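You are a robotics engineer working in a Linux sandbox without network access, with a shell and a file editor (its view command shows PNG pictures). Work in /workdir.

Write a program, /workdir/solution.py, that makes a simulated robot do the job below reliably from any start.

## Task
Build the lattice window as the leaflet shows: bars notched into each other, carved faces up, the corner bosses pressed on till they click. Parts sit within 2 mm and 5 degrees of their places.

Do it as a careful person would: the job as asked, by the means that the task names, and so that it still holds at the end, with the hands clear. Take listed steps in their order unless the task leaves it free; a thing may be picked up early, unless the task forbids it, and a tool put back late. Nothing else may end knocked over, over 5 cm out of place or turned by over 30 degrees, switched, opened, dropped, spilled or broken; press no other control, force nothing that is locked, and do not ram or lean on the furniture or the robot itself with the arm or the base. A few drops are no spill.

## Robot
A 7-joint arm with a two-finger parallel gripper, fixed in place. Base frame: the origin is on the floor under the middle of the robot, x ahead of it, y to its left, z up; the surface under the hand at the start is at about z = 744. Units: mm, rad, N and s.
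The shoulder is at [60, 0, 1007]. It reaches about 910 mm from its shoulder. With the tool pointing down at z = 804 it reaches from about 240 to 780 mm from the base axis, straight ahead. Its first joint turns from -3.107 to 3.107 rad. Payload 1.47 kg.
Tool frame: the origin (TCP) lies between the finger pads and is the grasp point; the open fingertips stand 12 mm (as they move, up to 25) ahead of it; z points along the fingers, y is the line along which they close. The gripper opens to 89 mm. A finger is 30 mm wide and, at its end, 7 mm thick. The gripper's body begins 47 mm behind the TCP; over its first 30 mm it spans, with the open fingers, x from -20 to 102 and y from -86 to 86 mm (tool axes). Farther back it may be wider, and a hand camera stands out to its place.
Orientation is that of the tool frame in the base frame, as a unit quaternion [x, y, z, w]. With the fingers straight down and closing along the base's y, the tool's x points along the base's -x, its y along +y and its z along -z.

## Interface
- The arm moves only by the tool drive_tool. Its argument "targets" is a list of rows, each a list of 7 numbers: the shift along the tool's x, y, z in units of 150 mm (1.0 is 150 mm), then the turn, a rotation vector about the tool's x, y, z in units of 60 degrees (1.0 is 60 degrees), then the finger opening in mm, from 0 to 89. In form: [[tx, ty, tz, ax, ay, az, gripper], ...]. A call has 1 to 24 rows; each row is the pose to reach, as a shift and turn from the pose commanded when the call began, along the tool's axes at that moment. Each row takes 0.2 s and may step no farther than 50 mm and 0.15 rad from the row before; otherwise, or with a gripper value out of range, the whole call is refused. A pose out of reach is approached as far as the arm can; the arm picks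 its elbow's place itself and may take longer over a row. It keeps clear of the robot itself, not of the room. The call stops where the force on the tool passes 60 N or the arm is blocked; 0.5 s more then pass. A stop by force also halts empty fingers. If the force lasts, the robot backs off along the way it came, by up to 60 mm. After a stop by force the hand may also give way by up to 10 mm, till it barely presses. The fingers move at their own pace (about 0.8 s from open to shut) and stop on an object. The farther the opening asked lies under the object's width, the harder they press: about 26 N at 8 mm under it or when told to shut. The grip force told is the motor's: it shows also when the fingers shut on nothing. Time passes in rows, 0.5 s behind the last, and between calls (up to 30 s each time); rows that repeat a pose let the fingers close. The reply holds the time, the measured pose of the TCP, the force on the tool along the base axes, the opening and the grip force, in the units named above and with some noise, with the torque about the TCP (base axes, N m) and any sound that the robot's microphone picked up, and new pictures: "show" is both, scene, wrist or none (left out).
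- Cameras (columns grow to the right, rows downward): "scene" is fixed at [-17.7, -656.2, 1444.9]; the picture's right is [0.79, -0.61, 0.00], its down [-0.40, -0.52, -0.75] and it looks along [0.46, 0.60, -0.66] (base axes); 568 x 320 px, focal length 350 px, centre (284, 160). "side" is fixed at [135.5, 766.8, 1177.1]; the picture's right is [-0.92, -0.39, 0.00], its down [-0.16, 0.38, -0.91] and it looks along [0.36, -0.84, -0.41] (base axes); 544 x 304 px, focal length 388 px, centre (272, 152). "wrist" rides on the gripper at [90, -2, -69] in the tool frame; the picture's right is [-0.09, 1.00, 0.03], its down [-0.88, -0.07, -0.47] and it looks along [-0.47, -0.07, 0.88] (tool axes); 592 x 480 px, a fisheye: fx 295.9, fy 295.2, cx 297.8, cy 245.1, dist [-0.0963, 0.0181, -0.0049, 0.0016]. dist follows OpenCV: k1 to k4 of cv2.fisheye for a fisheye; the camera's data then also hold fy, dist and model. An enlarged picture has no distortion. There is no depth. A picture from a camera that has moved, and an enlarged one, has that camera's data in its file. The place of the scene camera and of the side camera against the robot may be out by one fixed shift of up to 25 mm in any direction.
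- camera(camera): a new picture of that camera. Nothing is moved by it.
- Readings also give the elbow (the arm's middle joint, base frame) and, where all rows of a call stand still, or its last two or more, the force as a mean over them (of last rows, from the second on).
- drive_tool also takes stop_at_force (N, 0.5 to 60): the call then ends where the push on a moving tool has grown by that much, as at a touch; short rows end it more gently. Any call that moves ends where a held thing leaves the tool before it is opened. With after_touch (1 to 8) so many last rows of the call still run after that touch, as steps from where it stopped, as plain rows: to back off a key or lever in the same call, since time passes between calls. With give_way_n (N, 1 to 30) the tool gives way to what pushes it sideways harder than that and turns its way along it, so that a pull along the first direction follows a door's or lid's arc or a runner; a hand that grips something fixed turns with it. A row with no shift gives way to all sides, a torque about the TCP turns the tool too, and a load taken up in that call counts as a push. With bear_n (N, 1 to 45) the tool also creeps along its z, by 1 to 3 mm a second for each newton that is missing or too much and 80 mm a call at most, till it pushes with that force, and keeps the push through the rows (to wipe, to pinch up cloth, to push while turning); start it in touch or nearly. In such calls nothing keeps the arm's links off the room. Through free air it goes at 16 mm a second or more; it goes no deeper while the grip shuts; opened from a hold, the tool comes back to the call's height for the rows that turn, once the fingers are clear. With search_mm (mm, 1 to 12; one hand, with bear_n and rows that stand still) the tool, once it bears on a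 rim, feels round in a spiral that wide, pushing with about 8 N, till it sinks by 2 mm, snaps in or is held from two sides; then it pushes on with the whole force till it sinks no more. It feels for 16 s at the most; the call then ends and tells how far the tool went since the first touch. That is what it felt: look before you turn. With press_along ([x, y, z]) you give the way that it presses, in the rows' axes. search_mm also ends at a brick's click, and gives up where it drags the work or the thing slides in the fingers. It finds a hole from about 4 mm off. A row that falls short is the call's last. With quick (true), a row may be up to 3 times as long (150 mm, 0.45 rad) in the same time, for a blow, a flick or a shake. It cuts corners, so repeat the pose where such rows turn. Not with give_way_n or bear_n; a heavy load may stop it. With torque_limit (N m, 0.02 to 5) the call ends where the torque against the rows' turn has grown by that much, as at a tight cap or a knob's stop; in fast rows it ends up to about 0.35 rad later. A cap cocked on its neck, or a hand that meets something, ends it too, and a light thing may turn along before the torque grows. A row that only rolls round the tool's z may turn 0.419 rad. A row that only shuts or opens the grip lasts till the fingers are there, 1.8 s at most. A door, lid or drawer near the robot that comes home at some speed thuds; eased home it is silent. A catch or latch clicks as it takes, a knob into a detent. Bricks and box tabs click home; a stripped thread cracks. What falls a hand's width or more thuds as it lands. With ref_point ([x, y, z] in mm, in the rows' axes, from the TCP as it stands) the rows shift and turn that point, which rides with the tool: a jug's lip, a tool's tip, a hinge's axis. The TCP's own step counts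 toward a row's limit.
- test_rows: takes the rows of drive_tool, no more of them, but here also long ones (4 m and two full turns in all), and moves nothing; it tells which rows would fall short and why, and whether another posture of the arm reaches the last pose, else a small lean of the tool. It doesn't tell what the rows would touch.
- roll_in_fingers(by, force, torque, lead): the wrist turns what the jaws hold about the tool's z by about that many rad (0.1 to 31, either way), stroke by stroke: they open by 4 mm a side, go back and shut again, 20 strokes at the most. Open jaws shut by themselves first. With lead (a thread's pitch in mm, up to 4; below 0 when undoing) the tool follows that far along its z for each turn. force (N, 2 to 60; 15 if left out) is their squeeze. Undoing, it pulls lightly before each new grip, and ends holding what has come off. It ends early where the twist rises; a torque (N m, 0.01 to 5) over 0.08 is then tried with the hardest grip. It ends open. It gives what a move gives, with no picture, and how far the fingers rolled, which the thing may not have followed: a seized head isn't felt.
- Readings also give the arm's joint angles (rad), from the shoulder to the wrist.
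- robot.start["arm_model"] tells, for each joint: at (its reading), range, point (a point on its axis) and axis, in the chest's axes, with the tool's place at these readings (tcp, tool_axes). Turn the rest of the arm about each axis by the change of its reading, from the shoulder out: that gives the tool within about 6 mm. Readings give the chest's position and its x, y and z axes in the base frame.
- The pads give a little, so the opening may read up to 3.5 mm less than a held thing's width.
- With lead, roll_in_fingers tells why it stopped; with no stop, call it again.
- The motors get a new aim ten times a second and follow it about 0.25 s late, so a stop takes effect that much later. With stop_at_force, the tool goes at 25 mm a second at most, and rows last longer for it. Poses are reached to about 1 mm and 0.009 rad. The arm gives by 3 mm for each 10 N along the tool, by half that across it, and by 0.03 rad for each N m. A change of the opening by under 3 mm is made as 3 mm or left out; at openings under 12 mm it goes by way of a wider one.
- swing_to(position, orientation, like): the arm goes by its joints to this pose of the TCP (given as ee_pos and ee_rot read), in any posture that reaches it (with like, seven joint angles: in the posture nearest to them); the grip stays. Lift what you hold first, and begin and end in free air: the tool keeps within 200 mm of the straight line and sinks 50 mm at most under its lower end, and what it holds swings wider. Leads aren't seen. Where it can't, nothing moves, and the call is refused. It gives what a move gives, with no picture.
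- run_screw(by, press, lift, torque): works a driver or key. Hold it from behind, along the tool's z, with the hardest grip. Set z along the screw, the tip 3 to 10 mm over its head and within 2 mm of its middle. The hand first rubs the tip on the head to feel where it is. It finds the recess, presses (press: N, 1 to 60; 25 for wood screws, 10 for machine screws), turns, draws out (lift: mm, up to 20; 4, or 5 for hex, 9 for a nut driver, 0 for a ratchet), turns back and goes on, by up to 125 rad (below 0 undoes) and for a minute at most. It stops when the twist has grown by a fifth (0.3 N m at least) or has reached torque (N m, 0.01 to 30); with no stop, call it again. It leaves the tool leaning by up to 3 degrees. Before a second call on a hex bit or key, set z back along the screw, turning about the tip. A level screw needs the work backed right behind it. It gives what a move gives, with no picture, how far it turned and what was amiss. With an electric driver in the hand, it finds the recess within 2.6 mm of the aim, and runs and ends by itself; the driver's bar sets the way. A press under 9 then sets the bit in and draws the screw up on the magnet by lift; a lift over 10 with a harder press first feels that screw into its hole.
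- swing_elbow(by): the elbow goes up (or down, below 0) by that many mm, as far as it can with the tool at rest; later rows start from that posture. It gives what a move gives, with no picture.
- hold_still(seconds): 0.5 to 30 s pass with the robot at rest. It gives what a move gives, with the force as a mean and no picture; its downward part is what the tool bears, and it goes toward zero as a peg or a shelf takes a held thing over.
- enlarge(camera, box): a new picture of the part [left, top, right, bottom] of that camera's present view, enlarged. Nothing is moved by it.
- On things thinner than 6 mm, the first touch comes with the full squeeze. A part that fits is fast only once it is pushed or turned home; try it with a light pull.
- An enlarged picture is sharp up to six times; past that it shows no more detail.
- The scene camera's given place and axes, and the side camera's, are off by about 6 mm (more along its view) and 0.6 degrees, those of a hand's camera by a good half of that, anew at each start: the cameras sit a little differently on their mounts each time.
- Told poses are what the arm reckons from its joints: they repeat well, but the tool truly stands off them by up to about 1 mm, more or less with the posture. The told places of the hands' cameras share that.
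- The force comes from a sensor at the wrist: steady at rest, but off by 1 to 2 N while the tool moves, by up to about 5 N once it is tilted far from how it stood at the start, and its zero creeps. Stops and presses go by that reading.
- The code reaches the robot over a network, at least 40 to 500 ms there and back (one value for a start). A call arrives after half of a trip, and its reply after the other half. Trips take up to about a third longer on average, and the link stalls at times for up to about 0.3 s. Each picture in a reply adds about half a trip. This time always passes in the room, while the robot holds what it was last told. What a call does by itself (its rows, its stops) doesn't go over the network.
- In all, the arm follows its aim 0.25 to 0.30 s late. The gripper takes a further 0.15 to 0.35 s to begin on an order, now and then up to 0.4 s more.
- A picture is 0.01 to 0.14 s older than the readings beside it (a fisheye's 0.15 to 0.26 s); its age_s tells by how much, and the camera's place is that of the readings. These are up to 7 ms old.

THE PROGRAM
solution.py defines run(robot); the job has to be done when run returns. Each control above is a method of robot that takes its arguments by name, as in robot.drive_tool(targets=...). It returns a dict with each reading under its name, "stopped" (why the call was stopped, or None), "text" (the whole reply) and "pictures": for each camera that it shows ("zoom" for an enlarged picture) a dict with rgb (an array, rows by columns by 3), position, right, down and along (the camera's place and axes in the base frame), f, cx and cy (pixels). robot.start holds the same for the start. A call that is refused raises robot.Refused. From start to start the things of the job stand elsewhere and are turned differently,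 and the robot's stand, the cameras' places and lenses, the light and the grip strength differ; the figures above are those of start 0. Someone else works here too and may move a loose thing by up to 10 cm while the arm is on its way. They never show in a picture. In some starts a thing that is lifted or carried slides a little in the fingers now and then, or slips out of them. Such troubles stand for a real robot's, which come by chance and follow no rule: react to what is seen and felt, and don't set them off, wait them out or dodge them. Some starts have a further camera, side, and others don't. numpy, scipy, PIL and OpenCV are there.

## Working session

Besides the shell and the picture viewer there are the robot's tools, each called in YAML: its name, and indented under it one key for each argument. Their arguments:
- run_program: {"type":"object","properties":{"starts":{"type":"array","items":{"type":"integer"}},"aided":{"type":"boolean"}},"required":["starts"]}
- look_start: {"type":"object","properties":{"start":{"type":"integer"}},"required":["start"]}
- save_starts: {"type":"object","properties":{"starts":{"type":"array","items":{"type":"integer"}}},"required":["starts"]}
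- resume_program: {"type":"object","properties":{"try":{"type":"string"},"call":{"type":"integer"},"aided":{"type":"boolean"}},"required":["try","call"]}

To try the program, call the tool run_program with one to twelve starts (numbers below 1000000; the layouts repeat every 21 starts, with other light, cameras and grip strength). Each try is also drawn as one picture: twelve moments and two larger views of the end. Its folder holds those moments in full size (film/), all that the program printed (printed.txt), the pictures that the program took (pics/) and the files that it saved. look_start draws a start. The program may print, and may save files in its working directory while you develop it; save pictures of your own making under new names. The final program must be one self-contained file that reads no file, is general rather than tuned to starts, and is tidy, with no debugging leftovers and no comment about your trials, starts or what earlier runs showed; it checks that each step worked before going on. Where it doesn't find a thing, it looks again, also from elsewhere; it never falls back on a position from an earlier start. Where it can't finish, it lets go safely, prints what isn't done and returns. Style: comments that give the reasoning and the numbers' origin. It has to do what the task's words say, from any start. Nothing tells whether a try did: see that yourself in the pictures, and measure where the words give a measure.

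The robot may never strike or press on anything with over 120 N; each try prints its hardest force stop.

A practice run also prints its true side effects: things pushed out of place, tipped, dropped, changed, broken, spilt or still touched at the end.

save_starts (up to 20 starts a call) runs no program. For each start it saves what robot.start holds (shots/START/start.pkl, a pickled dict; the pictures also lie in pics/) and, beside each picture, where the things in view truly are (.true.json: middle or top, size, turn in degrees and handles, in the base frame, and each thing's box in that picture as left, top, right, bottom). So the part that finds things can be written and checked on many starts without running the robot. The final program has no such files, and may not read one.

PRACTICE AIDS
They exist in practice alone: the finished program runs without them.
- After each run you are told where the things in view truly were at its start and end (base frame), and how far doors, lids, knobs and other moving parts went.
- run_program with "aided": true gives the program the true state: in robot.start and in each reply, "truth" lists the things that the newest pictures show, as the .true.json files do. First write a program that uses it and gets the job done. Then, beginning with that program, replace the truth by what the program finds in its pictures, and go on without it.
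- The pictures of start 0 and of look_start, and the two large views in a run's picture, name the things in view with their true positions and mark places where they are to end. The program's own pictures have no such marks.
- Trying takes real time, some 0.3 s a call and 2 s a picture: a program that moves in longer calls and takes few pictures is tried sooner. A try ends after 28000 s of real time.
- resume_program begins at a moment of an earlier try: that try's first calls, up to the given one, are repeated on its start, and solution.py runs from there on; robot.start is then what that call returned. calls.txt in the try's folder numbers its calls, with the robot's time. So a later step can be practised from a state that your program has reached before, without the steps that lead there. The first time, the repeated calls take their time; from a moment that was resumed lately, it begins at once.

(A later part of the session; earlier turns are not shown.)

```bash
cd /workdir && cat src/30_vision.py src/35_search.py
```

```text
# ----------------------------------------------------------------------------
# Pictures, and fitting a shape to the edges in them
# ----------------------------------------------------------------------------

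def sample(image, pixels):
    pixels = np.asarray(pixels, np.float32)
    return cv2.remap(image, pixels[..., 0], pixels[..., 1], cv2.INTER_LINEAR)


def told_pose(picture):
    pose = shift(*picture["position"])
    axes = np.column_stack([picture["right"], picture["down"], picture["along"]])
    pose[:3, :3] = Rotation.from_matrix(axes).as_matrix()
    return pose


class View:
    """An enlarged (so undistorted) picture of the wrist camera."""

    def __init__(self, picture, tool, mount, opening):
        self.rgb = np.asarray(picture["rgb"], np.uint8)
        self.f = picture["f"]
        self.centre = np.array([picture["cx"], picture["cy"]]) - 0.5  # to pixel indices
        self.tool, self.mount = tool, mount
        self.hand = hand_shape(round(opening))
        smooth = cv2.GaussianBlur(self.rgb.astype(np.float32), (0, 0), 0.8)
        self.light = cv2.blur(smooth.mean(2), (9, 9))
        self.slope_u = cv2.Scharr(smooth, -1, 1, 0, scale=1 / 32)
        self.slope_v = cv2.Scharr(smooth, -1, 0, 1, scale=1 / 32)
        self.grain = float(np.median(np.linalg.norm(self.slope_u[::3, ::3], axis=2)
                                     + np.linalg.norm(self.slope_v[::3, ::3], axis=2))) / 2

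    @property
    def camera(self):
        return self.tool @ self.mount

    @property
    def eye(self):
        return self.camera[:3, 3]

    def project(self, points):
        local = carry(inverse(self.camera), points)
        return self.centre + self.f * local[..., :2] / np.maximum(local[..., 2:], 1e-3)

    def rays(self, pixels):
        flat = (np.asarray(pixels, float) - self.centre) / self.f
        return np.concatenate([flat, np.ones_like(flat[..., :1])], -1) @ self.camera[:3, :3].T

    def holds(self, pixels, margin=3):
        last = np.array(self.rgb.shape[1::-1]) - 1
        return ((pixels > margin) & (pixels < last - margin)).all(-1)

    def free(self):
        """A mask of the pixels that the hand doesn't cover."""
        mask = np.ones(self.rgb.shape[:2], np.float32)
        for solid in self.hand.solids:
            outline = np.clip(self.project(carry(self.tool, solid.corners)), -2e4, 2e4)
            cv2.fillConvexPoly(mask, cv2.convexHull(outline.astype(np.int32)), 0)
        return mask


def visible_edges(shape, pose, view, others=()):
    """The rows of the shape's edges that the view shows, with the others in the way."""
    edges = shape.edges
    sight = carry(inverse(pose), view.eye) - edges[:, :3] * shape.scale
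    facing = np.column_stack([(unit(sight) * edges[:, k:k + 3]).sum(1) for k in (6, 9)])
    keep = (facing.max(1) > 0) & ((edges[:, 16] != ROUNDED) | (facing.min(1) <= 0))
    sharpness = facing.max(1) * view.f / np.linalg.norm(sight, axis=1)  # px per mm of the face
    keep &= (edges[:, 16] != PAINT) | ((facing[:, 0] > 0.3) & (sharpness > 1.5 / edges[:, 17]))
    keep &= np.abs((unit(sight) * edges[:, 3:6]).sum(1)) < 0.9  # not seen end on
    # A wall of some 10 mm that shows as under 2 px merges its two edges: use the nearer one.
    keep &= (edges[:, 16] != CREASE) | (sharpness > 0.2)
    points = carry(pose, edges[:, :3] * shape.scale)
    keep &= view.holds(view.project(points))
    for other, place in [(shape, pose), (view.hand, view.tool), *others]:
        keep[keep] = ~other.hides(place, points[keep], view.eye)
    edges = edges[keep]
    edges[:, :3] -= BEVEL * (edges[:, 6:9] + edges[:, 9:12]) * (edges[:, 16:17] == CREASE)
    return edges


def lengthwise(edges):
    return np.abs(edges[:, 3]) > 0.999


def drawn(edges, scale, pose, view):
    """The edges' points, pixels, directions in the picture and signs of their slopes."""
    points = carry(pose, edges[:, :3] * scale)
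    pixels = view.project(points)
    along = unit(view.project(points + edges[:, 3:6] @ pose[:3, :3].T) - pixels)
    across = along[:, ::-1] * (1, -1)
    brighter = view.project(points + edges[:, 12:15] @ pose[:3, :3].T) - pixels
    return points, pixels, along, across, np.sign((brighter * across).sum(1).round(6))


def match_edges(edges, scale, pose, view, reach):
    """Looks up to `reach` px across each edge point for the picture's edge.

    Returns the points, the normals of the planes through the eye and the found
    edges (in px per mm), the misses in px and how clear each edge is (0 to 1).
    """
    points, pixels, along, across, sign = drawn(edges, scale, pose, view)
    steps = np.arange(-np.ceil(reach) - 1, np.ceil(reach) + 2)
    line = pixels[:, None] + steps[:, None] * across[:, None]
    slope_u, slope_v = (sum(sample(slope, line + k * along[:, None]) for k in (-1.5, 0, 1.5)) / 3
                        for slope in (view.slope_u, view.slope_v))
    crossing = slope_u * across[:, :1, None] + slope_v * across[:, 1:, None]
    lengthwise = slope_u * along[:, :1, None] + slope_v * along[:, 1:, None]
    strength = np.linalg.norm(crossing, axis=2)
    fits = strength > 2 * np.linalg.norm(lengthwise, axis=2)
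    fits &= crossing.sum(2) * sign[:, None] >= 0
    left, middle, right = strength[:, :-2], strength[:, 1:-1], strength[:, 2:]
    # The wood's figure and the camera's grain make slopes of about this size.
    floor = 1.5 * view.grain + 0.02 * sample(view.light, pixels[:, None])
    clear = middle ** 2 / (middle ** 2 + floor ** 2)
    clear *= fits[:, 1:-1] & (middle >= left) & (middle > right) & (clear > 0.3)
    best = np.argmax(clear * middle ** 0.25 * np.exp(-(steps[1:-1] / reach) ** 2), axis=1)
    left, middle, right, clear = (values[np.arange(len(best)), best]
                                  for values in (left, middle, right, clear))
    peak = np.clip((right - left) / np.maximum(4 * middle - 2 * left - 2 * right, 1e-6), -1, 1)
    found = pixels + (steps[best + 1] + peak)[:, None] * across
    planes = unit(np.cross(view.rays(found), view.rays(found + along)))
    planes *= np.abs(((view.project(points + planes) - pixels) * across).sum(1))[:, None]
    return points, planes, ((points - view.eye) * planes).sum(1), clear


def edge_equations(edges, scale, pose, view, reach):
    """Weighted linear equations in the pose (6), the scale (1) and the camera's mount (6)."""
    points, planes, miss, clear = match_edges(edges, scale, pose, view, reach)
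    own, seen = planes @ pose[:3, :3], planes @ view.camera[:3, :3]
    rates = np.column_stack([own, np.cross(edges[:, :3] * scale, own), (own * edges[:, :3]).sum(1),
                             -seen, np.cross(seen, carry(inverse(view.camera), points))])
    return rates, miss, clear * edges[:, 15] / EDGE_STEP


def robust_step(rates, miss, weight, spread, prior, drift):
    """The least-squares step with outliers weighted down, drawn toward a prior."""
    step = np.zeros(rates.shape[1])
    for width in (2 * spread, spread, spread, spread):
        trust = weight / (1 + ((miss + rates @ step) / width) ** 2) ** 2 / spread ** 2
        normal = rates.T @ (rates * trust[:, None]) + np.diag(prior ** -2.0)
        step = -np.linalg.solve(normal, rates.T @ (trust * miss) + drift / prior ** 2)
    return step


def agreement(shape, pose, views, others=()):
    """The share of the shape's visible edges that the views bear out (0 to 1).

    Lengthwise edges and the rest are judged apart, since any straight line,
    such as the bench's edge, bears out the lengthwise ones.
    """
    found, shown = np.zeros(2), np.zeros(2)
    for view in views:
        edges = visible_edges(shape, pose, view, others)
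        if len(edges):
            _, planes, miss, clear = match_edges(edges, shape.scale, pose, view, 2.5)
            close = np.abs(miss) < 0.6 + 0.12 * np.linalg.norm(planes, axis=1)
            group = lengthwise(edges).astype(int)
            found += np.bincount(group, edges[:, 15] * close * np.minimum(clear / 0.6, 1), 2)
            shown += np.bincount(group, edges[:, 15], 2)
    overall = found.sum() / max(shown.sum(), 20.0)
    return float(np.sqrt(np.prod((found + 10 * overall) / (shown + 10))))


def fit(shape, pose, views, freedom, reach=3.0, others=()):
    """Moves the pose until the shape's edges lie on those in the views.

    `freedom` is how far the pose is expected to be off, along and about its
    own axes; `reach` how far (mm) edges are first looked for.
    """
    first, freedom = pose, np.asarray(freedom, float)
    distance = np.mean([np.linalg.norm(pose[:3, 3] - view.eye) for view in views])
    widest = max(reach * views[0].f / distance, 3.0)
    for index, pixels in enumerate([widest, *np.geomspace(widest, 2.5, 6), 2.5]):
        if index % 3 == 0:
            shown = [(visible_edges(shape, pose, view, others), view) for view in views]
        parts = [edge_equations(edges, shape.scale, pose, view, pixels)
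                 for edges, view in shown if len(edges)]
        if not parts:
            return first, 0.0
        rates, miss, weight = (np.concatenate(values) for values in zip(*parts))
        pose = nudged(pose, robust_step(rates[:, :6], miss, weight, pixels / 3, freedom,
                                        offset(first, pose)))
    return pose, agreement(shape, pose, views, others)


# ----------------------------------------------------------------------------
# Finding shapes: edge directions are compared, since the wood of the bench
# may have the very colour of a part
# ----------------------------------------------------------------------------

def direction_field(slope_u, slope_v, floor):
    """Per pixel: the edge's direction without its sign (2 values) and with it (2 values)."""
    uu, vv, uv = (slope_u ** 2).sum(2), (slope_v ** 2).sum(2), (slope_u * slope_v).sum(2)
    energy = uu + vv + floor ** 2
    root = np.sqrt(3 * energy)
    return np.dstack([(uu - vv) / energy, 2 * uv / energy,
                      slope_u.sum(2) / root, slope_v.sum(2) / root])


def telling(edges):
    """How much each edge point counts in a search: lengthwise edges tell little."""
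    return edges[:, 15] * np.where(lengthwise(edges), 0.4, 1)


def direction_weights(across, sign, length):
    """What direction_field should hold at edge points, scaled so that a full match sums to 1."""
    u, v = across.T
    plain = sign == 0
    return np.column_stack([plain * (u * u - v * v), plain * 2 * u * v, sign * u, sign * v]) \
        * (length / length.sum())[:, None]


def steps_grid(*spans):
    """All nudges whose six numbers run over (reach, step); None holds one at zero."""
    axes = [[0.0] if span is None else np.arange(-span[0], span[0] + span[1] / 2, span[1])
            for span in spans]
    return np.array(list(itertools.product(*axes)))


def best_nudges(shape, pose, view, steps, slack, others=(), count=4):
    """The few distinct nudged poses that match best; `slack` (mm) is the grid's fineness."""
    edges = visible_edges(shape, pose, view, others)
    if len(edges) < 6:
        return [pose]
    edges = edges[::len(edges) // 400 + 1]
    _, _, _, across, sign = drawn(edges, shape.scale, pose, view)
    weights = direction_weights(across, sign, telling(edges))
    field = direction_field(view.slope_u, view.slope_v, 1.5 * view.grain + 0.02 * view.light)
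    field = cv2.GaussianBlur(field * view.free()[..., None], (0, 0),
                             0.4 * slack * view.f / np.linalg.norm(pose[:3, 3] - view.eye))
    scores = []
    for some in np.array_split(steps, len(steps) // 500 + 1):
        turns = Rotation.from_rotvec(some[:, 3:]).as_matrix()
        points = edges[:, :3] * shape.scale @ turns.transpose(0, 2, 1) + some[:, None, :3]
        scores.append((sample(field, view.project(carry(pose, points))) * weights).sum((1, 2)))
    scores, best = np.concatenate(scores), []
    levers = np.r_[1, 1, 1, [shape.size.max() / 2] * 3]
    for _ in range(count):
        step = steps[scores.argmax()]
        best.append(nudged(pose, step))
        scores[np.abs((steps - step) * levers).max(1) < 1.6 * slack] = -1
    return best


def plan_points(low, high, cell, z):
    x, y = np.meshgrid(np.arange(low[0], high[0], cell), np.arange(low[1], high[1], cell))
    return np.dstack([x, y, np.full_like(x, z)])


def plan_field(view, points, cell):
    """The direction field of a level plane of points, `cell` mm apart."""
    pixels = view.project(points)
    shrink = cell * view.f / (view.eye[2] - points[0, 0, 2])
    plan = sample(cv2.GaussianBlur(view.rgb.astype(np.float32), (0, 0), 0.45 * shrink), pixels)
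    shown = cv2.erode(sample(view.free(), pixels), np.ones((5, 5))) > 0.99
    slopes = [cv2.Scharr(plan, -1, k, 1 - k, scale=1 / 32) for k in (1, 0)]
    return direction_field(*slopes, 2 * view.grain + 0.03 * plan.mean(2)) * shown[..., None]


def rub_out(field, points, cell, view, things):
    """Takes the edges of known things out of a plan field, but not edges that cross them."""
    def cells(spots):
        spots = view.eye + (spots - view.eye) * (points[0, 0, 2] - view.eye[2]) \
            / (spots[:, 2:] - view.eye[2])
        return (spots - points[0, 0])[:, :2] / cell

    for shape, pose in things:
        edges = visible_edges(shape, pose, view, things)
        spots = carry(pose, edges[:, :3] * shape.scale)
        u, v = unit(cells(spots + edges[:, 3:6] @ pose[:3, :3].T) - cells(spots)).T
        for step in itertools.product((-1, 0, 1), repeat=2):
            x, y = np.clip(np.rint(cells(spots) + step), 0, np.array(field.shape[1::-1]) - 1).T
            at = y.astype(int), x.astype(int)
            alike = field[at][:, 0] * (v * v - u * u) - field[at][:, 1] * 2 * u * v
            field[at] *= (alike < 0.85 * np.linalg.norm(field[at][:, :2], axis=1))[:, None]


def plan_outline(shape, rest, cell):
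    """The uppermost edges from straight above: places, normals, signs of slope, lengths."""
    edges = shape.edges[shape.edges[:, 17] > 3 * cell]
    points = carry(rest, edges[:, :3] * shape.scale)
    along, bright = edges[:, 3:6] @ rest[:3, :3].T, edges[:, 12:15] @ rest[:3, :3].T
    facing = np.column_stack([edges[:, k:k + 3] @ rest[2, :3] for k in (6, 9)])
    flat = edges[:, 16] != ROUNDED
    keep = (facing.max(1) > 0.01) & (np.abs(along[:, 2]) < 0.5) & (flat | (facing.min(1) <= 0.01))
    if flat.any():
        keep &= flat & (points[:, 2] > points[flat, 2].max() - 7 * shape.scale)
    across = unit(along[keep, 1::-1] * (1, -1))
    sign = np.sign((bright[keep, :2] * across).sum(1).round(6))
    return points[keep, :2], across, sign, telling(edges[keep])


def plan_matches(field, points, cell, shape, rest, period, count):
    """The best matches of a resting shape in a plan field, as (score, x, y, yaw)."""
    places, across, sign, length = plan_outline(shape, rest, cell)
    radius = np.linalg.norm(places, axis=1).max()
    half = int(radius / cell) + 4
    padded = cv2.copyMakeBorder(cv2.GaussianBlur(field, (0, 0), 0.5), half, half, half, half,
                                cv2.BORDER_CONSTANT)
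    scores = np.full(field.shape[:2], -1, np.float32)
    yaws = np.zeros_like(scores)
    for yaw in np.linspace(0, period, int(period * radius / (2 * cell)) + 1, endpoint=False):
        spin = turn(z=yaw)[:2, :2].T
        cells = np.rint(places @ spin / cell).astype(int) + half
        template = np.zeros((2 * half + 1, 2 * half + 1, 4), np.float32)
        np.add.at(template, (cells[:, 1], cells[:, 0]),
                  direction_weights(across @ spin, sign, length))
        score = cv2.matchTemplate(padded, template, cv2.TM_CCORR)
        yaws[score > scores] = yaw
        scores = np.maximum(scores, score)
    matches, size = [], np.ptp(places, axis=0)
    for _ in range(count):
        at = np.unravel_index(scores.argmax(), scores.shape)
        matches.append((float(scores[at]), *points[at][:2], float(yaws[at])))
        local = np.abs((points[..., :2] - points[at][:2]) @ turn(z=yaws[at])[:2, :2])
        scores[(local < 0.55 * size).all(2)] = -1
    return matches
```

```bash
cd /workdir && cat src/40_arm.py src/50_bench.py src/55_room.py
```

```text
# ----------------------------------------------------------------------------
# The arm
# ----------------------------------------------------------------------------

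FULL_OPEN = 89.0
FINGERS_DOWN = turn(x=np.pi)  # with the tool's x, the camera's side, along the base's x
ROW_UNITS = np.r_[[150.0] * 3, [np.pi / 3] * 3]
MAX_ROWS = 24
ROW_TURN = 0.13  # rad; a row may turn by 0.15
MAX_TWIST = 2.5  # rad; the last joint ends at 3.05, and the elbow's place takes up the rest


class Setback(Exception):
    """A step didn't work out; the text says what was seen or felt."""


def hand_pose(x, y, z, yaw, lean=(0.0, 0.0)):
    """Fingers down and the camera toward `yaw`, then leant by a level rotation vector."""
    return shift(x, y, z) @ turn(*lean) @ turn(z=yaw) @ FINGERS_DOWN


def lean_of(up):
    """The level rotation vector that takes the vertical into this direction."""
    return unit(np.array([-up[1], up[0]])) * np.arccos(np.clip(up[2], -1, 1))


def at_height(pose, z):
    return shift(z=z - pose[2, 3]) @ pose


class Arm:
    def __init__(self, robot):
        self.robot = robot
        self.clicks = 0
        self.read(robot.start)
        self.aim = self.pose.copy()  # the commanded pose, from which rows count
        self.grip = FULL_OPEN
        self.at_rest = True
        model = robot.start["arm_model"]
        joints = np.array(model["point"], float)
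        self.shoulder = joints[0] + robot.start["chest position"]
        self.span = np.linalg.norm(joints[3] - joints[0]) + np.linalg.norm(joints[5] - joints[3])
        hand = np.array(model["tcp"]) - joints[5]
        self.hand_length = abs(hand @ model["axis"][6])
        self.hand_offset = np.sqrt(hand @ hand - self.hand_length ** 2)
        self.lens = robot.camera(camera="wrist")["pictures"]["wrist"]
        self.told_mount = inverse(self.pose) @ told_pose(self.lens)
        self.mount = self.told_mount  # until it has been calibrated

    def read(self, reply):
        self.pose = shift(*reply["ee_pos"])
        self.pose[:3, :3] = Rotation.from_quat(reply["ee_rot"]).as_matrix()
        self.force = np.array(reply["wrist_force"], float)
        self.opening = reply["opening"]
        self.joints = np.array(reply["joint angles"], float)
        self.clicks += any(word in str(reply.get("heard")) for word in ("snap", "click"))
        if reply.get("heard"): print("   heard", reply["heard"], self.force)  # DBG
        self.reply = reply
        return reply["stopped"]

    def bearing(self, point):
        return np.arctan2(point[1] - self.shoulder[1], point[0] - self.shoulder[0])

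    def polar(self, pose):
        """Radius and bearing from the shoulder, height, the wrist's twist, and the lean."""
        bearing, lean = self.bearing(pose[:3, 3]), lean_of(-pose[:3, 2])
        twist = wrap(yaw_of(turn(*-lean) @ pose) - bearing)
        return np.r_[np.linalg.norm((pose[:3, 3] - self.shoulder)[:2]), bearing, pose[2, 3],
                     twist, lean]

    def from_polar(self, radius, bearing, z, twist, *lean):
        x, y = self.shoulder[:2] + radius * np.array([np.cos(bearing), np.sin(bearing)])
        return hand_pose(x, y, z, bearing + twist, lean)

    def spare_reach(self, pose):
        """How much farther (mm) the wrist could stretch than this pose needs."""
        wrist = pose[:3, 3] - self.hand_length * pose[:3, 2] - self.shoulder
        outward = unit(wrist - (wrist @ pose[:3, 2]) * pose[:3, 2])
        return self.span - np.linalg.norm(wrist - self.hand_offset * outward)

    def suits(self, pose):
        """Whether the pose is in reach, clear of the robot and off the wrist's end stop."""
        radius, _, _, twist = self.polar(pose)[:4]
        return self.spare_reach(pose) > 10 and radius > 200 and abs(twist) < MAX_TWIST

    def rows(self, poses):
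        return [[*map(float, offset(self.aim, pose) / ROW_UNITS), float(self.grip)]
                for pose in poses]

    def can_reach(self, goal):
        """Asks the robot itself, for the way from here."""
        way = self.arc(self.aim, goal, 40)[::-1]
        rows = self.rows(way[::len(way) // 12 + 1][::-1])
        return "fall short" not in self.robot.test_rows(targets=rows)["text"]

    def drive(self, poses, **options):
        """One row for each pose. Returns whether a touch that was asked for ended the move."""
        self.at_rest = False
        for first in range(0, len(poses), MAX_ROWS):
            some = poses[first:first + MAX_ROWS]
            stopped = self.read(self.robot.drive_tool(targets=self.rows(some), **options))
            if stopped and "as was asked" in stopped:  # the aim then stays on the rows' line
                way = unit((some[-1] - self.aim)[:3, 3])
                self.aim = shift(*way * (way @ (self.pose - some[-1])[:3, 3])) @ some[-1]
                return True
            if stopped:
                self.aim = self.pose.copy()
                raise Setback(stopped)
            # In free air the arm stands at its aim, so the readings keep the reckoning true.
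            trust = 0.25 if np.linalg.norm(self.force) < 2 else 0
            self.aim = nudged(some[-1], trust * offset(some[-1], self.pose))
        return False

    def line(self, start, goal, pace):
        """Poses along a straight way, `pace` mm apart at most."""
        way = offset(start, goal)
        count = int(max(np.linalg.norm(way[:3]) / pace, np.linalg.norm(way[3:]) / ROW_TURN)) + 1
        return [nudged(start, way * (k + 1) / count) for k in range(count)]

    def arc(self, start, goal, pace, via=None):
        """Poses round the shoulder, by way of the radius `via` if one is given.

        The wrist turns the way that avoids its end stop.
        """
        begin, end = self.polar(start), self.polar(goal)
        begin[3] = wrap(begin[3] + self.joints[6]) - self.joints[6]  # the last joint is -twist
        bends = np.array([begin[:2], *([(via, begin[1]), (via, end[1])] if via else []), end[:2]])
        legs = np.hypot(np.diff(bends[:, 0]), np.diff(bends[:, 1]) * (via or bends[:, 0].max()))
        marks, way = np.r_[0, np.cumsum(legs + 1e-6)], end - begin
        angle = max(abs(way[1] + way[3]), abs(way[3])) + np.linalg.norm(way[4:])
        angle += abs(way[1]) * (marks[-1] / (legs[len(legs) // 2] + 1e-6) - 1)
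        count = int(max(np.hypot(marks[-1], way[2]) / pace, angle / ROW_TURN)) + 1
        return [self.from_polar(*(np.interp(share * marks[-1], marks, part) for part in bends.T),
                                *(begin + share * way)[2:])
                for share in np.arange(1, count + 1) / count]

    def move(self, goal, pace=20.0):
        self.drive(self.line(self.aim, goal, pace))

    def feel(self, goal, force, pace=1.5):
        """Moves toward the goal until the push has grown by `force` N. Returns whether it did."""
        return self.drive(self.line(self.aim, goal, pace), stop_at_force=force)

    def fly(self, goal, height):
        """Goes up to `height` at least, across, and down to the goal."""
        rise = at_height(self.aim, max(self.aim[2, 3], height))
        over = at_height(goal, max(goal[2, 3], height))
        self.drive(self.line(self.aim, rise, 30) + self.arc(rise, over, 40)
                   + self.line(over, goal, 30))

    def straighten(self):
        """Brings an elbow that has wandered to the side back over the arm."""
        if abs(self.joints[2]) > 0.9:
            _, bearing, _, twist = self.polar(self.pose)[:4]
            like = self.joints * (0, 1, 0, 1, 0, 1, 0) + (bearing, 0, 0, 0, 0, 0, -twist)
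            print("straighten", self.joints)  # DBG
            try:
                self.read(self.robot.swing_to(position=self.reply["ee_pos"], like=like.tolist(),
                                              orientation=self.reply["ee_rot"]))
            except self.robot.Refused:
                return
            print("  ->", self.joints)  # DBG
            self.aim, self.at_rest = self.pose.copy(), False

    def home_in(self, goal, points, tolerance):
        """Moves until the readings put these points of the tool at the goal, level-wise.

        The joints are commanded in steps worth some 0.7 mm at the tool, but read
        finely. So the aim is varied until their steps happen to add up right.
        """
        target = goal
        for attempt in range(8):
            self.drive(self.line(self.aim, target, 6) + [target])
            miss = carry(self.pose, points) - carry(goal, points)
            worst = max(np.abs(miss[:, :2]).max(), np.abs(miss[:, 2]).max() / 3)
            if worst < tolerance * (1 + attempt / 8):
                break
            target = nudged(goal, 0.5 * offset(goal, self.aim) + 0.6 * offset(self.pose, goal))
        print("   home", attempt, round(worst, 2))  # DBG

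        self.grip = float(np.clip(opening, 0, FULL_OPEN))
        self.drive([self.aim] * 3)

    def rest(self):
        """Lets the arm settle, so that a picture, which is older, agrees with the readings."""
        if not self.at_rest:
            self.read(self.robot.hold_still(seconds=0.5))
            self.at_rest = True

    def fisheye_pixels(self, flat):
        """Where directions (x / z, y / z in the camera's axes) fall in the plain picture."""
        lens = self.lens
        angle = np.arctan(np.linalg.norm(flat, axis=-1, keepdims=True))
        bent = angle * np.polyval([*lens["dist"][::-1], 1], angle ** 2)
        return (lens["cx"], lens["cy"]) + unit(flat) * bent * (lens["f"], lens["fy"])

    def view(self, points):
        """An enlarged picture that takes in these points, as far as the lens allows."""
        self.rest()
        local = carry(inverse(self.pose @ self.mount), points)
        flat = np.clip(local[:, :2] / np.maximum(local[:, 2:], 1), -1.05, 1.05)
        middle, half = (flat.min(0) + flat.max(0)) / 2, max(np.ptp(flat, axis=0).max() / 2, 0.17)
        # A box is filled up to a square, so a flat one through the middle is enough.
        (left, v0), (right, v1) = self.fisheye_pixels(middle + [(-half, 0), (half, 0)])
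        rows, columns = self.lens["rgb"].shape[:2]
        row = np.clip((v0 + v1) / 2, 13, rows - 13)
        box = [int(v) for v in (max(left, 0), row - 12, min(right + 1, columns), row + 12)]
        picture = self.robot.enlarge(camera="wrist", box=box)["pictures"]["zoom"]
        return View(picture, told_pose(picture) @ inverse(self.told_mount), self.mount,
                    self.opening)


# ----------------------------------------------------------------------------
# What lies on the bench
# ----------------------------------------------------------------------------

KIT = {DARK: 4, PALE: 4, CREST: 1, SIDE: 2, CROSS: 2, BOSS: 4}
PERIOD = {DARK: np.pi, PALE: np.pi, SIDE: np.pi, CROSS: np.pi, CREST: 2 * np.pi, BOSS: 0.0}
ROUGH_BENCH_Z = 744.0  # the task's figure, used only to aim the first pictures
LEVEL = (5, 5, 0.7, 0.003, 0.003, 0.05)  # freedom of a thing that lies flat on the bench
ANYHOW = (5, 5, 5, 0.2, 0.2, 0.2)


class Piece:
    def __init__(self, kind, shape, pose, score=0.0):
        self.kind, self.shape, self.pose, self.score = kind, shape, pose, score

    @property
    def middle(self):
        return carry(self.pose, (0, 0, self.shape.size[2] / 2))

    @property
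    def corners(self):
        return carry(self.pose, self.shape.corners)

    @property
    def skin(self):
        return carry(self.pose, self.shape.skin)

    def gap(self, points):
        return self.shape.gap(self.pose, points)

    def overlaps(self, other):
        """Whether the two take up the same room, judged by points well inside this one."""
        core = (self.shape.skin - (0, 0, self.shape.size[2] / 2)) * (0.9, 0.3, 0.3)
        return np.mean(other.gap(self.middle + core @ self.pose[:3, :3].T) < 0.5) > 0.2


def around(points, margin):
    """The points, each spread out level by the margin."""
    spread = margin * np.array([(1, 0, 0), (-1, 0, 0), (0, 1, 0), (0, -1, 0)])
    return (np.reshape(points, (-1, 1, 3)) + spread).reshape(-1, 3)


def best_fit(shape, pose, views, steps, slack, freedom, others=()):
    """Searches the nudges in the first view, then fits the best few in all views."""
    return max((fit(shape, start, views, freedom, 1.5 * slack, others)
                for start in best_nudges(shape, pose, views[0], steps, slack, others, 3)),
               key=lambda result: result[1])


def level_fit(shape, pose, views, reach, others=(), freedom=LEVEL):
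    """Fits a shape whose height and tilt are known, within `reach` mm of the pose."""
    slack = reach / 5
    radius = np.ptp(carry(pose, shape.corners), axis=0)[:2].max() / 2
    spin = None if shape.solids[0].kind == ROUNDED else (0.6 * reach / radius, slack / radius)
    steps = steps_grid((reach, slack), (reach, slack), None, None, None, spin)
    steps = (steps.reshape(-1, 2, 3) @ pose[:3, :3]).reshape(-1, 6)
    freedom = (np.reshape(freedom, (2, 3)) @ np.abs(pose[:3, :3])).ravel()
    if shape.is_long and abs(pose[2, 0]) < 0.05:
        # Notches and carving repeat, so the pose may be out by their pitch of 32 mm.
        steps = steps_grid((40, 1.2), (reach, 1), None, None, None, (0.03, 0.01))
        steps = (steps.reshape(-1, 2, 3) @ (turn(z=-yaw_of(pose)) @ pose)[:3, :3]).reshape(-1, 6)
        slack = 1.1
    return best_fit(shape, pose, views, steps, slack, freedom, others)


def free_fit(shape, pose, views, eye, others):
    """Fits a shape that may lie anyhow, and has so far been seen only from `eye`.

    That leaves its distance open, and for a long one how it slopes toward the eye.
    """
    sight = unit(carry(inverse(pose), eye))
    moves = np.zeros((6, 6))
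    moves[0, 0], moves[2, :3], moves[5, 3:] = 1, sight, sight
    moves[1, :3] = moves[4, 3:] = unit(np.cross(sight, (1, 0, 0)))
    if len(views) > 1:
        spans = None, None, (14, 1), None, (0.1, 0.0125) if shape.is_long else None, None
    elif shape.is_long:
        spans = (40, 1.6), (3, 1.5), (10, 5), None, (0.3, 0.1), (0.015, 0.015)
    else:
        spans = (4, 1), (4, 1), (10, 10), None, None, None
    pose, _ = best_fit(shape, pose, views, steps_grid(*spans) @ moves, 1.5, ANYHOW, others)
    return fit(shape, pose, views, ANYHOW, 1.5, others)


def match_frame(shape, view, bench_z):
    """How well, and where, the frame best matches a wide picture."""
    cell = 3.0
    points = plan_points(view.eye[:2] - 330, view.eye[:2] + 330, cell, bench_z + FRAME_TOP)
    field = plan_field(view, points, cell)
    score, x, y, yaw = plan_matches(field, points, cell, shape, np.eye(4), 2 * np.pi, 1)[0]
    return score, shift(x, y, bench_z) @ turn(z=yaw)


def calibrate(shape, pose, views, mount):
    """Solves for the frame's pose and scale and for the camera's true mount together.

    Each view comes with a mount of its own that lays the frame on its picture.
    These are drawn toward the common one, to within the 0.2 mm and 0.5 mrad
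    by which the arm's reckoning varies between neighbouring postures.
    """
    count, told = len(views), mount
    prior = np.r_[20, 20, 20, 0.001, 0.001, 0.1, 0.1, [6] * 3, [0.015] * 3,
                  ([0.2] * 3 + [0.0005] * 3) * count]
    for reach in (5, 5, 4, 3, 2.5, 2.5):
        blocks = []
        for k, view in enumerate(views):
            rates, miss, weight = edge_equations(visible_edges(shape, pose, view), shape.scale,
                                                 pose, view, reach)
            own = np.kron(np.eye(count)[k], rates[:, 7:])
            blocks.append((np.hstack([rates, own]), miss, 0.1 * weight))
        drift = np.concatenate([(0, 0, 0), lean_of(pose[:3, 2]) @ pose[:2, :2], (0, 0),
                                offset(told, mount), *(offset(mount, view.mount) for view in views)])
        step = robust_step(*map(np.concatenate, zip(*blocks)), reach / 3, prior, drift)
        pose, mount = nudged(pose, step), nudged(mount, step[7:])
        shape.scale += step[6]
        for view, own in zip(views, step[13:].reshape(-1, 6)):
            view.mount = nudged(view.mount, step[7:13] + own)
    return pose, mount


# ----------------------------------------------------------------------------
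# The room to move in
# ----------------------------------------------------------------------------

MAP_LOW, MAP_HIGH = np.array([100.0, -900.0]), np.array([1150.0, 900.0])  # covers the arm's reach
# Balls (x, y, z, radius) round the fingers, gripper, camera and wrist, with 15 mm to spare.
HAND_BALLS = np.array([(0, 0, 0, 45), (0, -30, -65, 55), (0, 30, -65, 55), (90, 0, -80, 45),
                       (0, 0, -150, 65), (0, 0, -240, 75)], float)


def look_up(grid, cell, points):
    index = np.moveaxis((points[..., :2] - MAP_LOW) / cell, -1, 0)[::-1]
    return ndimage.map_coordinates(grid, index, order=1, mode="nearest")


def bench_mask(view, bench_z, spots):
    """The pixels that have the bench's colour, taken as the commonest one at the spots."""
    tone = np.log(cv2.GaussianBlur(view.rgb.astype(np.float32), (0, 0), 2) + 8)
    tone = np.dstack([tone[..., 0] - tone[..., 1], tone[..., 1] - tone[..., 2], tone.mean(2)])
    pixels = view.project(np.column_stack([spots, np.full(len(spots), bench_z)]))[None]
    shown = sample(view.free(), pixels)[0] > 0.99
    if not shown.any():
        return np.zeros(tone.shape[:2], np.float32)
    usual = np.median(sample(tone, pixels)[0][shown], axis=0)
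    spread = (0.04 + 0.15 * abs(usual[0]), 0.05 + 0.25 * abs(usual[1]), 0.45)
    return (np.abs(tone - usual) < spread).all(2) * view.free()


class Surroundings:
    """Where tall things (the leaflet, ornaments) may stand.

    A 10 mm cube of space is free if some view shows bare bench, or a flat
    piece of the kit, through it or through one beneath it.
    """

    CELL = 10.0

    def __init__(self, views, masks, pieces, bench_z):
        self.origin = np.r_[MAP_LOW, bench_z]
        ground = plan_points(self.origin, MAP_HIGH, self.CELL, bench_z)
        cubes = np.concatenate([ground + (0, 0, self.CELL * k) for k in range(30)])
        free = np.zeros(cubes.shape[:2], bool)
        votes = np.zeros(ground.shape[:2])
        for view, mask in zip(views, masks):
            mask = cv2.morphologyEx(mask, cv2.MORPH_OPEN, np.ones((7, 7)))
            for piece in pieces:
                outline = np.clip(view.project(around(piece.corners, 12)), -2e4, 2e4)
                cv2.fillConvexPoly(mask, cv2.convexHull(outline.astype(np.int32)), 1)
            free |= sample(mask * view.free(), view.project(cubes)) > 0.5
            votes += sample((2 * mask - 1) * view.free(), view.project(ground))
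        top = cv2.morphologyEx(np.uint8(votes > 0), cv2.MORPH_OPEN, np.ones((5, 5)))
        labels = cv2.connectedComponents(top)[1]
        largest = labels == np.bincount(labels[labels > 0], minlength=1).argmax()
        top = cv2.fillConvexPoly(0 * top, cv2.convexHull(cv2.findNonZero(np.uint8(largest))), 1)
        self.inland = ndimage.distance_transform_edt(top) * self.CELL
        taken = np.cumprod(~free.reshape(30, *top.shape), axis=0) * (self.inland > 25)
        taken *= taken[4]  # what is lower than 40 mm is a stain or a shadow
        taken[0, 0, 0] = 1
        self.distance = (ndimage.distance_transform_edt(1 - taken) - 0.5) * self.CELL

    def room(self, points):
        """How far each point is from the nearest tall thing."""
        index = np.moveaxis((points - self.origin) / self.CELL, -1, 0)[::-1]
        return ndimage.map_coordinates(self.distance, index, order=1, mode="nearest")

    def from_edge(self, points):
        """How far each point lies in from the bench's edge."""
        return look_up(self.inland, self.CELL, points)

    def crowding(self, tools):
        """By how many mm, in sum, the hand comes too near tall things at each of these poses."""
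        balls = np.einsum("nij,kj->nki", tools[:, :3, :3], HAND_BALLS[:, :3]) + tools[:, None, :3, 3]
        return np.maximum(HAND_BALLS[:, 3] - self.room(balls), 0).sum(1)


class Ground:
    """A plan of the frame and the pieces: how high they reach and how far off they are."""

    CELL = 5.0

    def __init__(self, things, bench_z):
        tops = np.zeros(plan_points(MAP_LOW, MAP_HIGH, self.CELL, 0).shape[:2], np.float32)
        bodies = [carry(thing.pose, solid.corners * thing.shape.scale)
                  for thing in things for solid in thing.shape.solids]
        for corners in sorted(bodies, key=lambda corners: corners[:, 2].max()):
            outline = np.rint((corners[:, :2] - MAP_LOW) / self.CELL).astype(np.int32)
            cv2.fillConvexPoly(tops, cv2.convexHull(outline), float(corners[:, 2].max() - bench_z))
        self.gaps = ndimage.distance_transform_edt(tops == 0) * self.CELL
        self.tops = cv2.dilate(tops, np.ones((5, 5))) + bench_z

    def spacing(self, points):
        return look_up(self.gaps, self.CELL, points)

    def headroom(self, points):
        """How far the points, at the least, are over what lies within 10 mm of them."""
        return (points[:, 2] - look_up(self.tops, self.CELL, points)).min()
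```

```bash
cd /workdir && cat src/60_scene.py
```

```text
# ----------------------------------------------------------------------------
# Looking over the bench, and getting about on it
# ----------------------------------------------------------------------------

SURVEY_HEIGHT = 350  # of the TCP over the bench: above the leaflet and the ornaments
SURVEY = ([(440, bearing) for bearing in (-1.0, -0.5, 0.0, 0.5, 1.0)]
          + [(650, bearing) for bearing in (0.85, 0.43, 0.0, -0.43, -0.85)])  # radius, bearing
SURE = 0.55  # a shape is there if the picture bears out this share of its edges
LOOKALIKES = {DARK: (DARK, PALE), PALE: (DARK, PALE), SIDE: (SIDE, CROSS), CROSS: (SIDE, CROSS),
              CREST: (CREST,), BOSS: (BOSS,)}


class Scene:
    """What is known of the frame, the pieces and the room round them."""

    def __init__(self, arm):
        self.arm = arm
        self.shapes = kit_shapes()
        self.bench_z = ROUGH_BENCH_Z
        self.frame = self.surroundings = None
        self.loose, self.built = [], []
        self.load = None  # the piece in the fingers, with its pose in the tool frame

    def others(self, piece=None):
        return [other for other in (self.frame, *self.built, *self.loose) if other is not piece]

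    def blockers(self, piece):
        """What is near enough to the piece to hide some of it."""
        near = [(other.shape, other.pose) for other in self.others(piece)
                if other.gap(piece.skin).min() < 40]
        return near + ([(self.load.shape, self.arm.pose @ self.load.pose)] if self.load else [])

    def missing(self):
        kinds = [piece.kind for piece in self.built + self.loose]
        return [kind for kind, count in KIT.items() if kinds.count(kind) < count]

    # -- getting about

    def fits(self, tool, opening, things):
        """Whether the hand is clear of the bench and of these things."""
        hand = Piece("hand", hand_shape(round(opening), True), tool)
        skin = np.vstack([hand.corners, hand.skin])
        for thing in things:
            near = skin[np.linalg.norm(skin - thing.middle, axis=1) < thing.shape.size.max() + 30]
            if len(near) and min(thing.gap(near).min(), hand.gap(thing.skin).min()) < 0:
                return False
        return skin[:, 2].min() > self.bench_z

    def way_cost(self, way):
        tools = np.array(way)
        cost = len(way) + self.surroundings.crowding(tools).sum() / 3
        cost += 100 * sum(self.arm.spare_reach(tool) < 3 for tool in way)
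        if self.load:
            corners = np.array([carry(tool, self.load.corners[::4]) for tool in way])
            cost += np.maximum(20 - self.surroundings.room(corners).min(1), 0).sum()
            # Nothing is carried where it couldn't be fetched back: off the bench, or,
            # for a boss, over the lattice, whose meshes are as wide as it is.
            cost += 5 * (self.surroundings.from_edge(corners.mean(1)) < 30).sum()
            if self.load.kind == BOSS:
                over = carry(inverse(self.frame.pose), corners.mean(1))[:, :2]
                cost += np.clip(130 - np.abs(over).max(1) / self.frame.shape.scale, 0, 60).sum() / 8
        return cost

    def go(self, goal):
        """Takes the best of a few ways round the shoulder; a load goes low and slowly."""
        arm, ground = self.arm, Ground(self.others(), self.bench_z)
        pace, margin = (25, 10) if self.load else (40, 25)
        way = [arm.aim] + min((arm.arc(arm.aim, goal, pace, via)
                               for via in (None, *range(240, 640, 30))), key=self.way_cost)
        body = np.vstack([hand_shape(round(arm.opening), True).skin,
                          *([self.load.skin] if self.load else [])])
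        z = ndimage.maximum_filter1d(
            [tool[2, 3] + max(margin - ground.headroom(carry(tool, body)), 0) for tool in way], 3)
        z = np.minimum(np.maximum.accumulate(z), np.maximum.accumulate(z[::-1])[::-1])  # no dips
        rows = np.arange(len(z))
        z = (z - 15 * np.abs(rows - rows[:, None])).max(1)  # 15 mm a row at the steepest
        way = [at_height(tool, height) for tool, height in zip(way, z)]
        arm.drive(arm.line(arm.aim, way[0], pace) + way[1:] + arm.line(way[-1], goal, pace))

    def vantage(self, point, like, distance):
        """A tool pose, turned like the given one, from which the camera sees the point."""
        arm, ground = self.arm, Ground(self.others(), self.bench_z)
        # 0.25 rad off the tool's z is midway between the fingertips and the picture's top.
        spot = arm.mount[:3, 3] + distance * np.array([-np.sin(0.25), 0, np.cos(0.25)])
        tool, bearing = shift(*point - carry(like, spot)) @ like, arm.bearing(point)
        headroom = ground.headroom(carry(tool, hand_shape(FULL_OPEN, True).skin))
        tool = shift(z=max(30 - headroom, 0)) @ tool
        for _ in range(20):  # what is far off is looked at from the robot's side
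            if arm.spare_reach(tool) < 15:
                tool = turn_about(point, (0.05 * np.sin(bearing), -0.05 * np.cos(bearing))) @ tool
        return tool

    def look_down_on(self, point, twist, distance):
        like = hand_pose(0, 0, 0, self.arm.bearing(point) + twist)
        self.go(self.vantage(point, like, distance))

    # -- the frame

    def overview(self, radius, bearing):
        """A wide picture from high up, the hand leant so that the camera looks down."""
        arm, height = self.arm, self.bench_z + SURVEY_HEIGHT
        lean = np.interp(radius, (400, 650), (0.1, 0.4))
        arm.fly(arm.from_polar(radius, bearing, height, 0,
                               lean * np.sin(bearing), -lean * np.cos(bearing)), height)
        arm.straighten()
        return arm.view(carry(arm.pose @ arm.mount, [(-66, -85, 100), (66, 47, 100)]))

    def find_frame(self):
        """Finds the frame and calibrates the wrist camera on it."""
        shape = self.shapes[FRAME]
        for radius, bearing in sorted(SURVEY, key=lambda spot: (spot[0], abs(spot[1]))):
            view, matches = self.overview(radius, bearing), []
            for scale in np.arange(0.86, 1.15, 0.033):  # steps of 3 mm at the frame's rim
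                shape.scale = scale
                matches.append((*match_frame(shape, view, self.bench_z), scale))
            _, pose, shape.scale = max(matches, key=lambda match: match[0])
            pose, score = level_fit(shape, pose, [view], 8, freedom=(9, 9, 15, 0.01, 0.01, 0.05))
            print("frame", pose[:3, 3], score)  # DBG
            if score > 0.45 and self.calibrate_on(pose):
                return
        raise Setback("the frame is nowhere to be seen")

    def calibrate_on(self, pose):
        """Views from all round tell the camera's offset, near and far ones the kit's scale."""
        arm, shape, views = self.arm, self.shapes[FRAME], []
        middle = carry(pose, (0, 0, FRAME_TOP))
        for twist, pitch, distance in ((0, 0.4, 420), (1.3, 0.4, 270), (2.5, 0, 350),
                                       (1.5, -0.3, 330), (0, -0.1, 280), (-1.3, 0.4, 400),
                                       (-2.5, 0, 270), (-1.5, -0.3, 330)):
            tool = hand_pose(0, 0, 0, arm.bearing(middle) + twist) @ turn(y=pitch)
            arm.fly(shift(*middle - carry(tool @ arm.mount, (0, 0, distance))) @ tool,
                    self.bench_z + 100)
            view = arm.view(around(middle, 170))
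            # Scale and distance are still confounded, so the first guess may be 40 mm out.
            steps = steps_grid((20, 4), (20, 4), (48, 4), None, None, None)
            seen, _ = best_fit(shape, pose, [view], steps, 4, (9, 9, 20, 0.01, 0.01, 0.03))
            seen, score = level_fit(shape, seen, [view], 3, freedom=(9, 9, 20, 0.01, 0.01, 0.03))
            print("  cal", offset(pose, seen)[:3], round(score, 2))  # DBG
            if score > 0.45:
                view.mount = inverse(view.tool) @ pose @ inverse(seen) @ view.camera
                views.append(view)
        if len(views) < 6:
            return False
        pose, arm.mount = calibrate(shape, pose, views, arm.mount)
        for other in self.shapes.values():
            other.scale = shape.scale
        self.frame, self.bench_z = Piece(FRAME, shape, pose), pose[2, 3]
        print("calibrated", pose[:3, 3], round(yaw_of(pose), 3), round(shape.scale, 4), offset(arm.told_mount, arm.mount) * MM, np.std([offset(arm.mount, v.mount)[:3] for v in views], 0))  # DBG
        return True

    def touch_bench(self):
        """Sets the camera's heights by a touch of the bench inside the frame."""
        arm, opening = self.arm, 20
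        x, y = self.frame.pose[:2, 3]
        down = hand_pose(x, y, self.bench_z + tip_reach(opening), arm.bearing((x, y)) - np.pi / 2)
        arm.grip = opening
        arm.fly(shift(z=50) @ down, self.bench_z + 100)
        arm.feel(shift(z=8) @ down, 5, pace=5)
        touched = arm.feel(shift(z=-5) @ down, 3, pace=1)
        arm.rest()
        error = arm.pose[2, 3] - down[2, 3]
        print("touch", round(error, 2), arm.force)  # DBG
        arm.move(shift(z=80) @ down)
        if not touched or error > 6:
            raise Setback("the bench isn't at the height that the pictures gave")
        arm.mount = shift(z=-error) @ arm.mount
        self.frame.pose = shift(z=error) @ self.frame.pose
        self.bench_z += error

    def move_frame(self, pose):
        for piece in self.built:
            piece.pose = pose @ inverse(self.frame.pose) @ piece.pose
        self.frame.pose = pose

    def track_frame(self, views):
        """Follows the frame, which lies loose and shifts a little. Returns whether it was seen."""
        frame, blockers = self.frame, self.blockers(self.frame)
        level = shift(*frame.pose[:2, 3], self.bench_z) @ turn(z=yaw_of(frame.pose))
        freedom = (3, 3, 0.2, 0.0003, 0.0003, 0.02)
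        pose, score = fit(frame.shape, level, views, freedom, 1.5, blockers)
        if score < 0.7:
            pose, score = max((pose, score),
                              level_fit(frame.shape, level, views, 6, blockers, freedom),
                              key=lambda result: result[1])
        print("   frame", (offset(frame.pose, pose) * MM)[[0, 1, 2, 5]], round(score, 2))  # DBG
        if score > 0.45:
            self.move_frame(pose)
        return score > 0.45

    def refind_frame(self):
        for twist in (0, 1.2, -1.2):
            self.look_down_on(self.frame.middle, twist, 420)
            view = self.arm.view(around(self.frame.middle, 260))
            last = self.frame.pose
            if self.track_frame([view]):
                return
            self.move_frame(match_frame(self.frame.shape, view, self.bench_z)[1])
            if self.track_frame([view]):
                return
            self.move_frame(last)
        raise Setback("the frame is nowhere to be seen")

    # -- the loose pieces

    def survey(self):
        """Looks over the whole bench for the pieces and for what stands in the way."""
        self.arm.grip = FULL_OPEN
        spots = carry(self.frame.pose, plan_points((-500, -100), (500, 230), 15, 0).reshape(-1, 3))
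        views, masks = [], []
        for radius, bearing in SURVEY:
            views.append(self.overview(radius, bearing))
            masks.append(bench_mask(views[-1], self.bench_z, spots[:, :2]))
            self.spot_upright(views[-1], masks[-1])
        self.surroundings = Surroundings(views, masks, self.others(), self.bench_z)

    def adopt(self, piece):
        if piece.score > SURE and not any(piece.overlaps(other) or other.overlaps(piece)
                                          for other in self.others()):
            self.loose.append(piece)

    def spot_upright(self, view, mask):
        """Picks out likely pieces in a wide picture and checks each in an enlarged one."""
        cell, middle = 1.7, view.rays(np.array(view.rgb.shape[:2]) / 2)
        middle = view.eye + middle * (self.bench_z - view.eye[2]) / middle[2]
        points = plan_points(middle - 290, middle + 290, cell, self.bench_z + 13)
        field, likely = plan_field(view, points, cell), []
        rub_out(field, points, cell, view, [(thing.shape, thing.pose) for thing in self.others()])
        for kind in self.missing():
            shape = self.shapes[kind]
            for match, x, y, yaw in plan_matches(field, points, cell, shape, np.eye(4),
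                                                 PERIOD[kind], 2 * KIT[kind] + 3):
                likely.append(Piece(kind, shape, shift(x, y, self.bench_z) @ turn(z=yaw), match))
        for guess in sorted(likely, key=lambda piece: -piece.score * piece.shape.size[0] ** 0.3):
            if (guess.score < 0.36 or any(guess.overlaps(other) for other in self.others())
                    or sample(view.free(), view.project(guess.skin)[None]).mean() < 0.95
                    or sample(mask, view.project(around(guess.skin, 30))[None]).mean() < 0.1
                    or unit(view.eye - guess.middle)[2] < 0.8):
                continue
            close = self.arm.view(around(guess.corners, 15 + guess.shape.size[0] / 8))
            reach, blockers = 11 if guess.shape.is_long else 4, self.blockers(guess)
            fits = [Piece(kind, self.shapes[kind],
                          *level_fit(self.shapes[kind], guess.pose, [close], reach, blockers))
                    for kind in LOOKALIKES[guess.kind]]
            # A pale bar bears out much of a dark one's plainer outline, but not the other way.
            piece = max(fits, key=lambda piece: piece.score - 0.1 * (piece.kind == DARK))
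            print("  spot", guess.kind, guess.pose[:2, 3], round(guess.score, 2), "->", piece.kind, piece.middle, np.array([p.score for p in fits]))  # DBG
            self.adopt(piece)

    def confirm(self, piece):
        """Measures a loose piece afresh, or forgets it if it is no longer there."""
        view = self.arm.view(around(piece.corners, 12 + piece.shape.size[0] / 10))
        pose, score = level_fit(piece.shape, piece.pose, [view], 4, self.blockers(piece))
        print("  confirm", piece.kind, piece.middle, (offset(piece.pose, pose) * MM)[[0, 1, 2, 5]], round(score, 2))  # DBG
        if score > SURE:
            piece.pose, piece.score = pose, score
        else:
            debug_picture(view, [Piece("", piece.shape, pose)])  # DBG
            self.loose.remove(piece)
        return score > SURE

    def search(self, place, twist):
        """Looks round a place for the missing pieces, which may lie on any face or on others."""
        arm, place = self.arm, np.r_[place[:2], self.bench_z]
        arm.grip = FULL_OPEN
        self.look_down_on(place, twist, 390)
        arm.straighten()
        view = arm.view(around(place, 200))
        for piece in list(self.loose):
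            if (np.linalg.norm(piece.middle - place) < 200
                    and sample(view.free(), view.project(piece.skin)[None]).mean() > 0.9):
                self.confirm(piece)
        guesses = self.rough_guesses(view, place)
        if not guesses:
            return
        # A second look from another side tells heights, and which face is up.
        self.look_down_on(guesses[0][0].middle, twist - np.copysign(2.0, twist), 230)
        fits = []
        for guess, first in guesses:
            second = arm.view(around(guess.corners, 15))
            pose, _ = free_fit(guess.shape, guess.pose, [second, first], first.eye,
                               self.blockers(guess))
            piece = Piece(guess.kind, guess.shape, pose)
            piece.score = np.mean([agreement(piece.shape, pose, [one], self.blockers(piece))
                                   for one in (first, second)])
            print("  second", piece.kind, piece.middle, "up", pose[2, :3], "low", round(piece.corners[:, 2].min() - self.bench_z, 1), round(guess.score, 2), round(piece.score, 2))  # DBG
            debug_picture(second, [piece])  # DBG
            if piece.corners[:, 2].min() > self.bench_z - 2.5:
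                fits.append(piece)
        # The plain underside is borne out by a carved face too, so upright wins a near tie.
        for piece in sorted(fits, key=lambda piece: -piece.score - 0.03 * piece.pose[2, 2]):
            if piece.kind in self.missing():
                self.adopt(piece)

    def rough_guesses(self, view, place):
        """The best few poses for the missing pieces, each with an enlarged picture."""
        cell, likely = 1.5, []
        known = [(thing.shape, thing.pose) for thing in self.others()]
        for top in (13, 27, 41):  # on the bench, on another piece, on the frame
            points = plan_points(place - 220, place + 220, cell, self.bench_z + top)
            field = plan_field(view, points, cell)
            rub_out(field, points, cell, view, known)
            for kind, roll in itertools.product(self.missing(), (0, np.pi / 2, np.pi)):
                shape = self.shapes[kind]
                rest = shape.resting(turn(x=roll))
                z = self.bench_z + max(top - carry(rest, shape.corners)[:, 2].max(), 0)
                period = 2 * np.pi if roll == np.pi / 2 else PERIOD[kind]
                likely += [Piece(kind, shape, shift(x, y, z) @ turn(z=yaw) @ rest, match) for
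                           match, x, y, yaw in plan_matches(field, points, cell, shape, rest,
                                                            period, 3)]
        guesses, closes = [], []
        for kind in self.missing():
            for guess in sorted((piece for piece in likely if piece.kind == kind),
                                key=lambda piece: -piece.score)[:14]:
                close = next((close for other, close in closes if other == kind
                              and close.holds(close.project(guess.corners), 10).all()), None)
                if close is None:
                    close = self.arm.view(around(guess.corners, 15 + guess.shape.size[0] / 8))
                    closes.append((kind, close))
                piece = Piece(kind, guess.shape, *free_fit(guess.shape, guess.pose, [close],
                                                           close.eye, self.blockers(guess)))
                print("  rough", kind, guess.middle, guess.pose[2, :3], round(guess.score, 2), "->", piece.middle, piece.pose[2, :3], round(piece.score, 2))  # DBG
                if piece.score > 0.35 and not any(map(piece.overlaps, self.others())):
                    guesses.append((piece, close))
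        return sorted(guesses, key=lambda guess: -guess[0].score)[:8]
```

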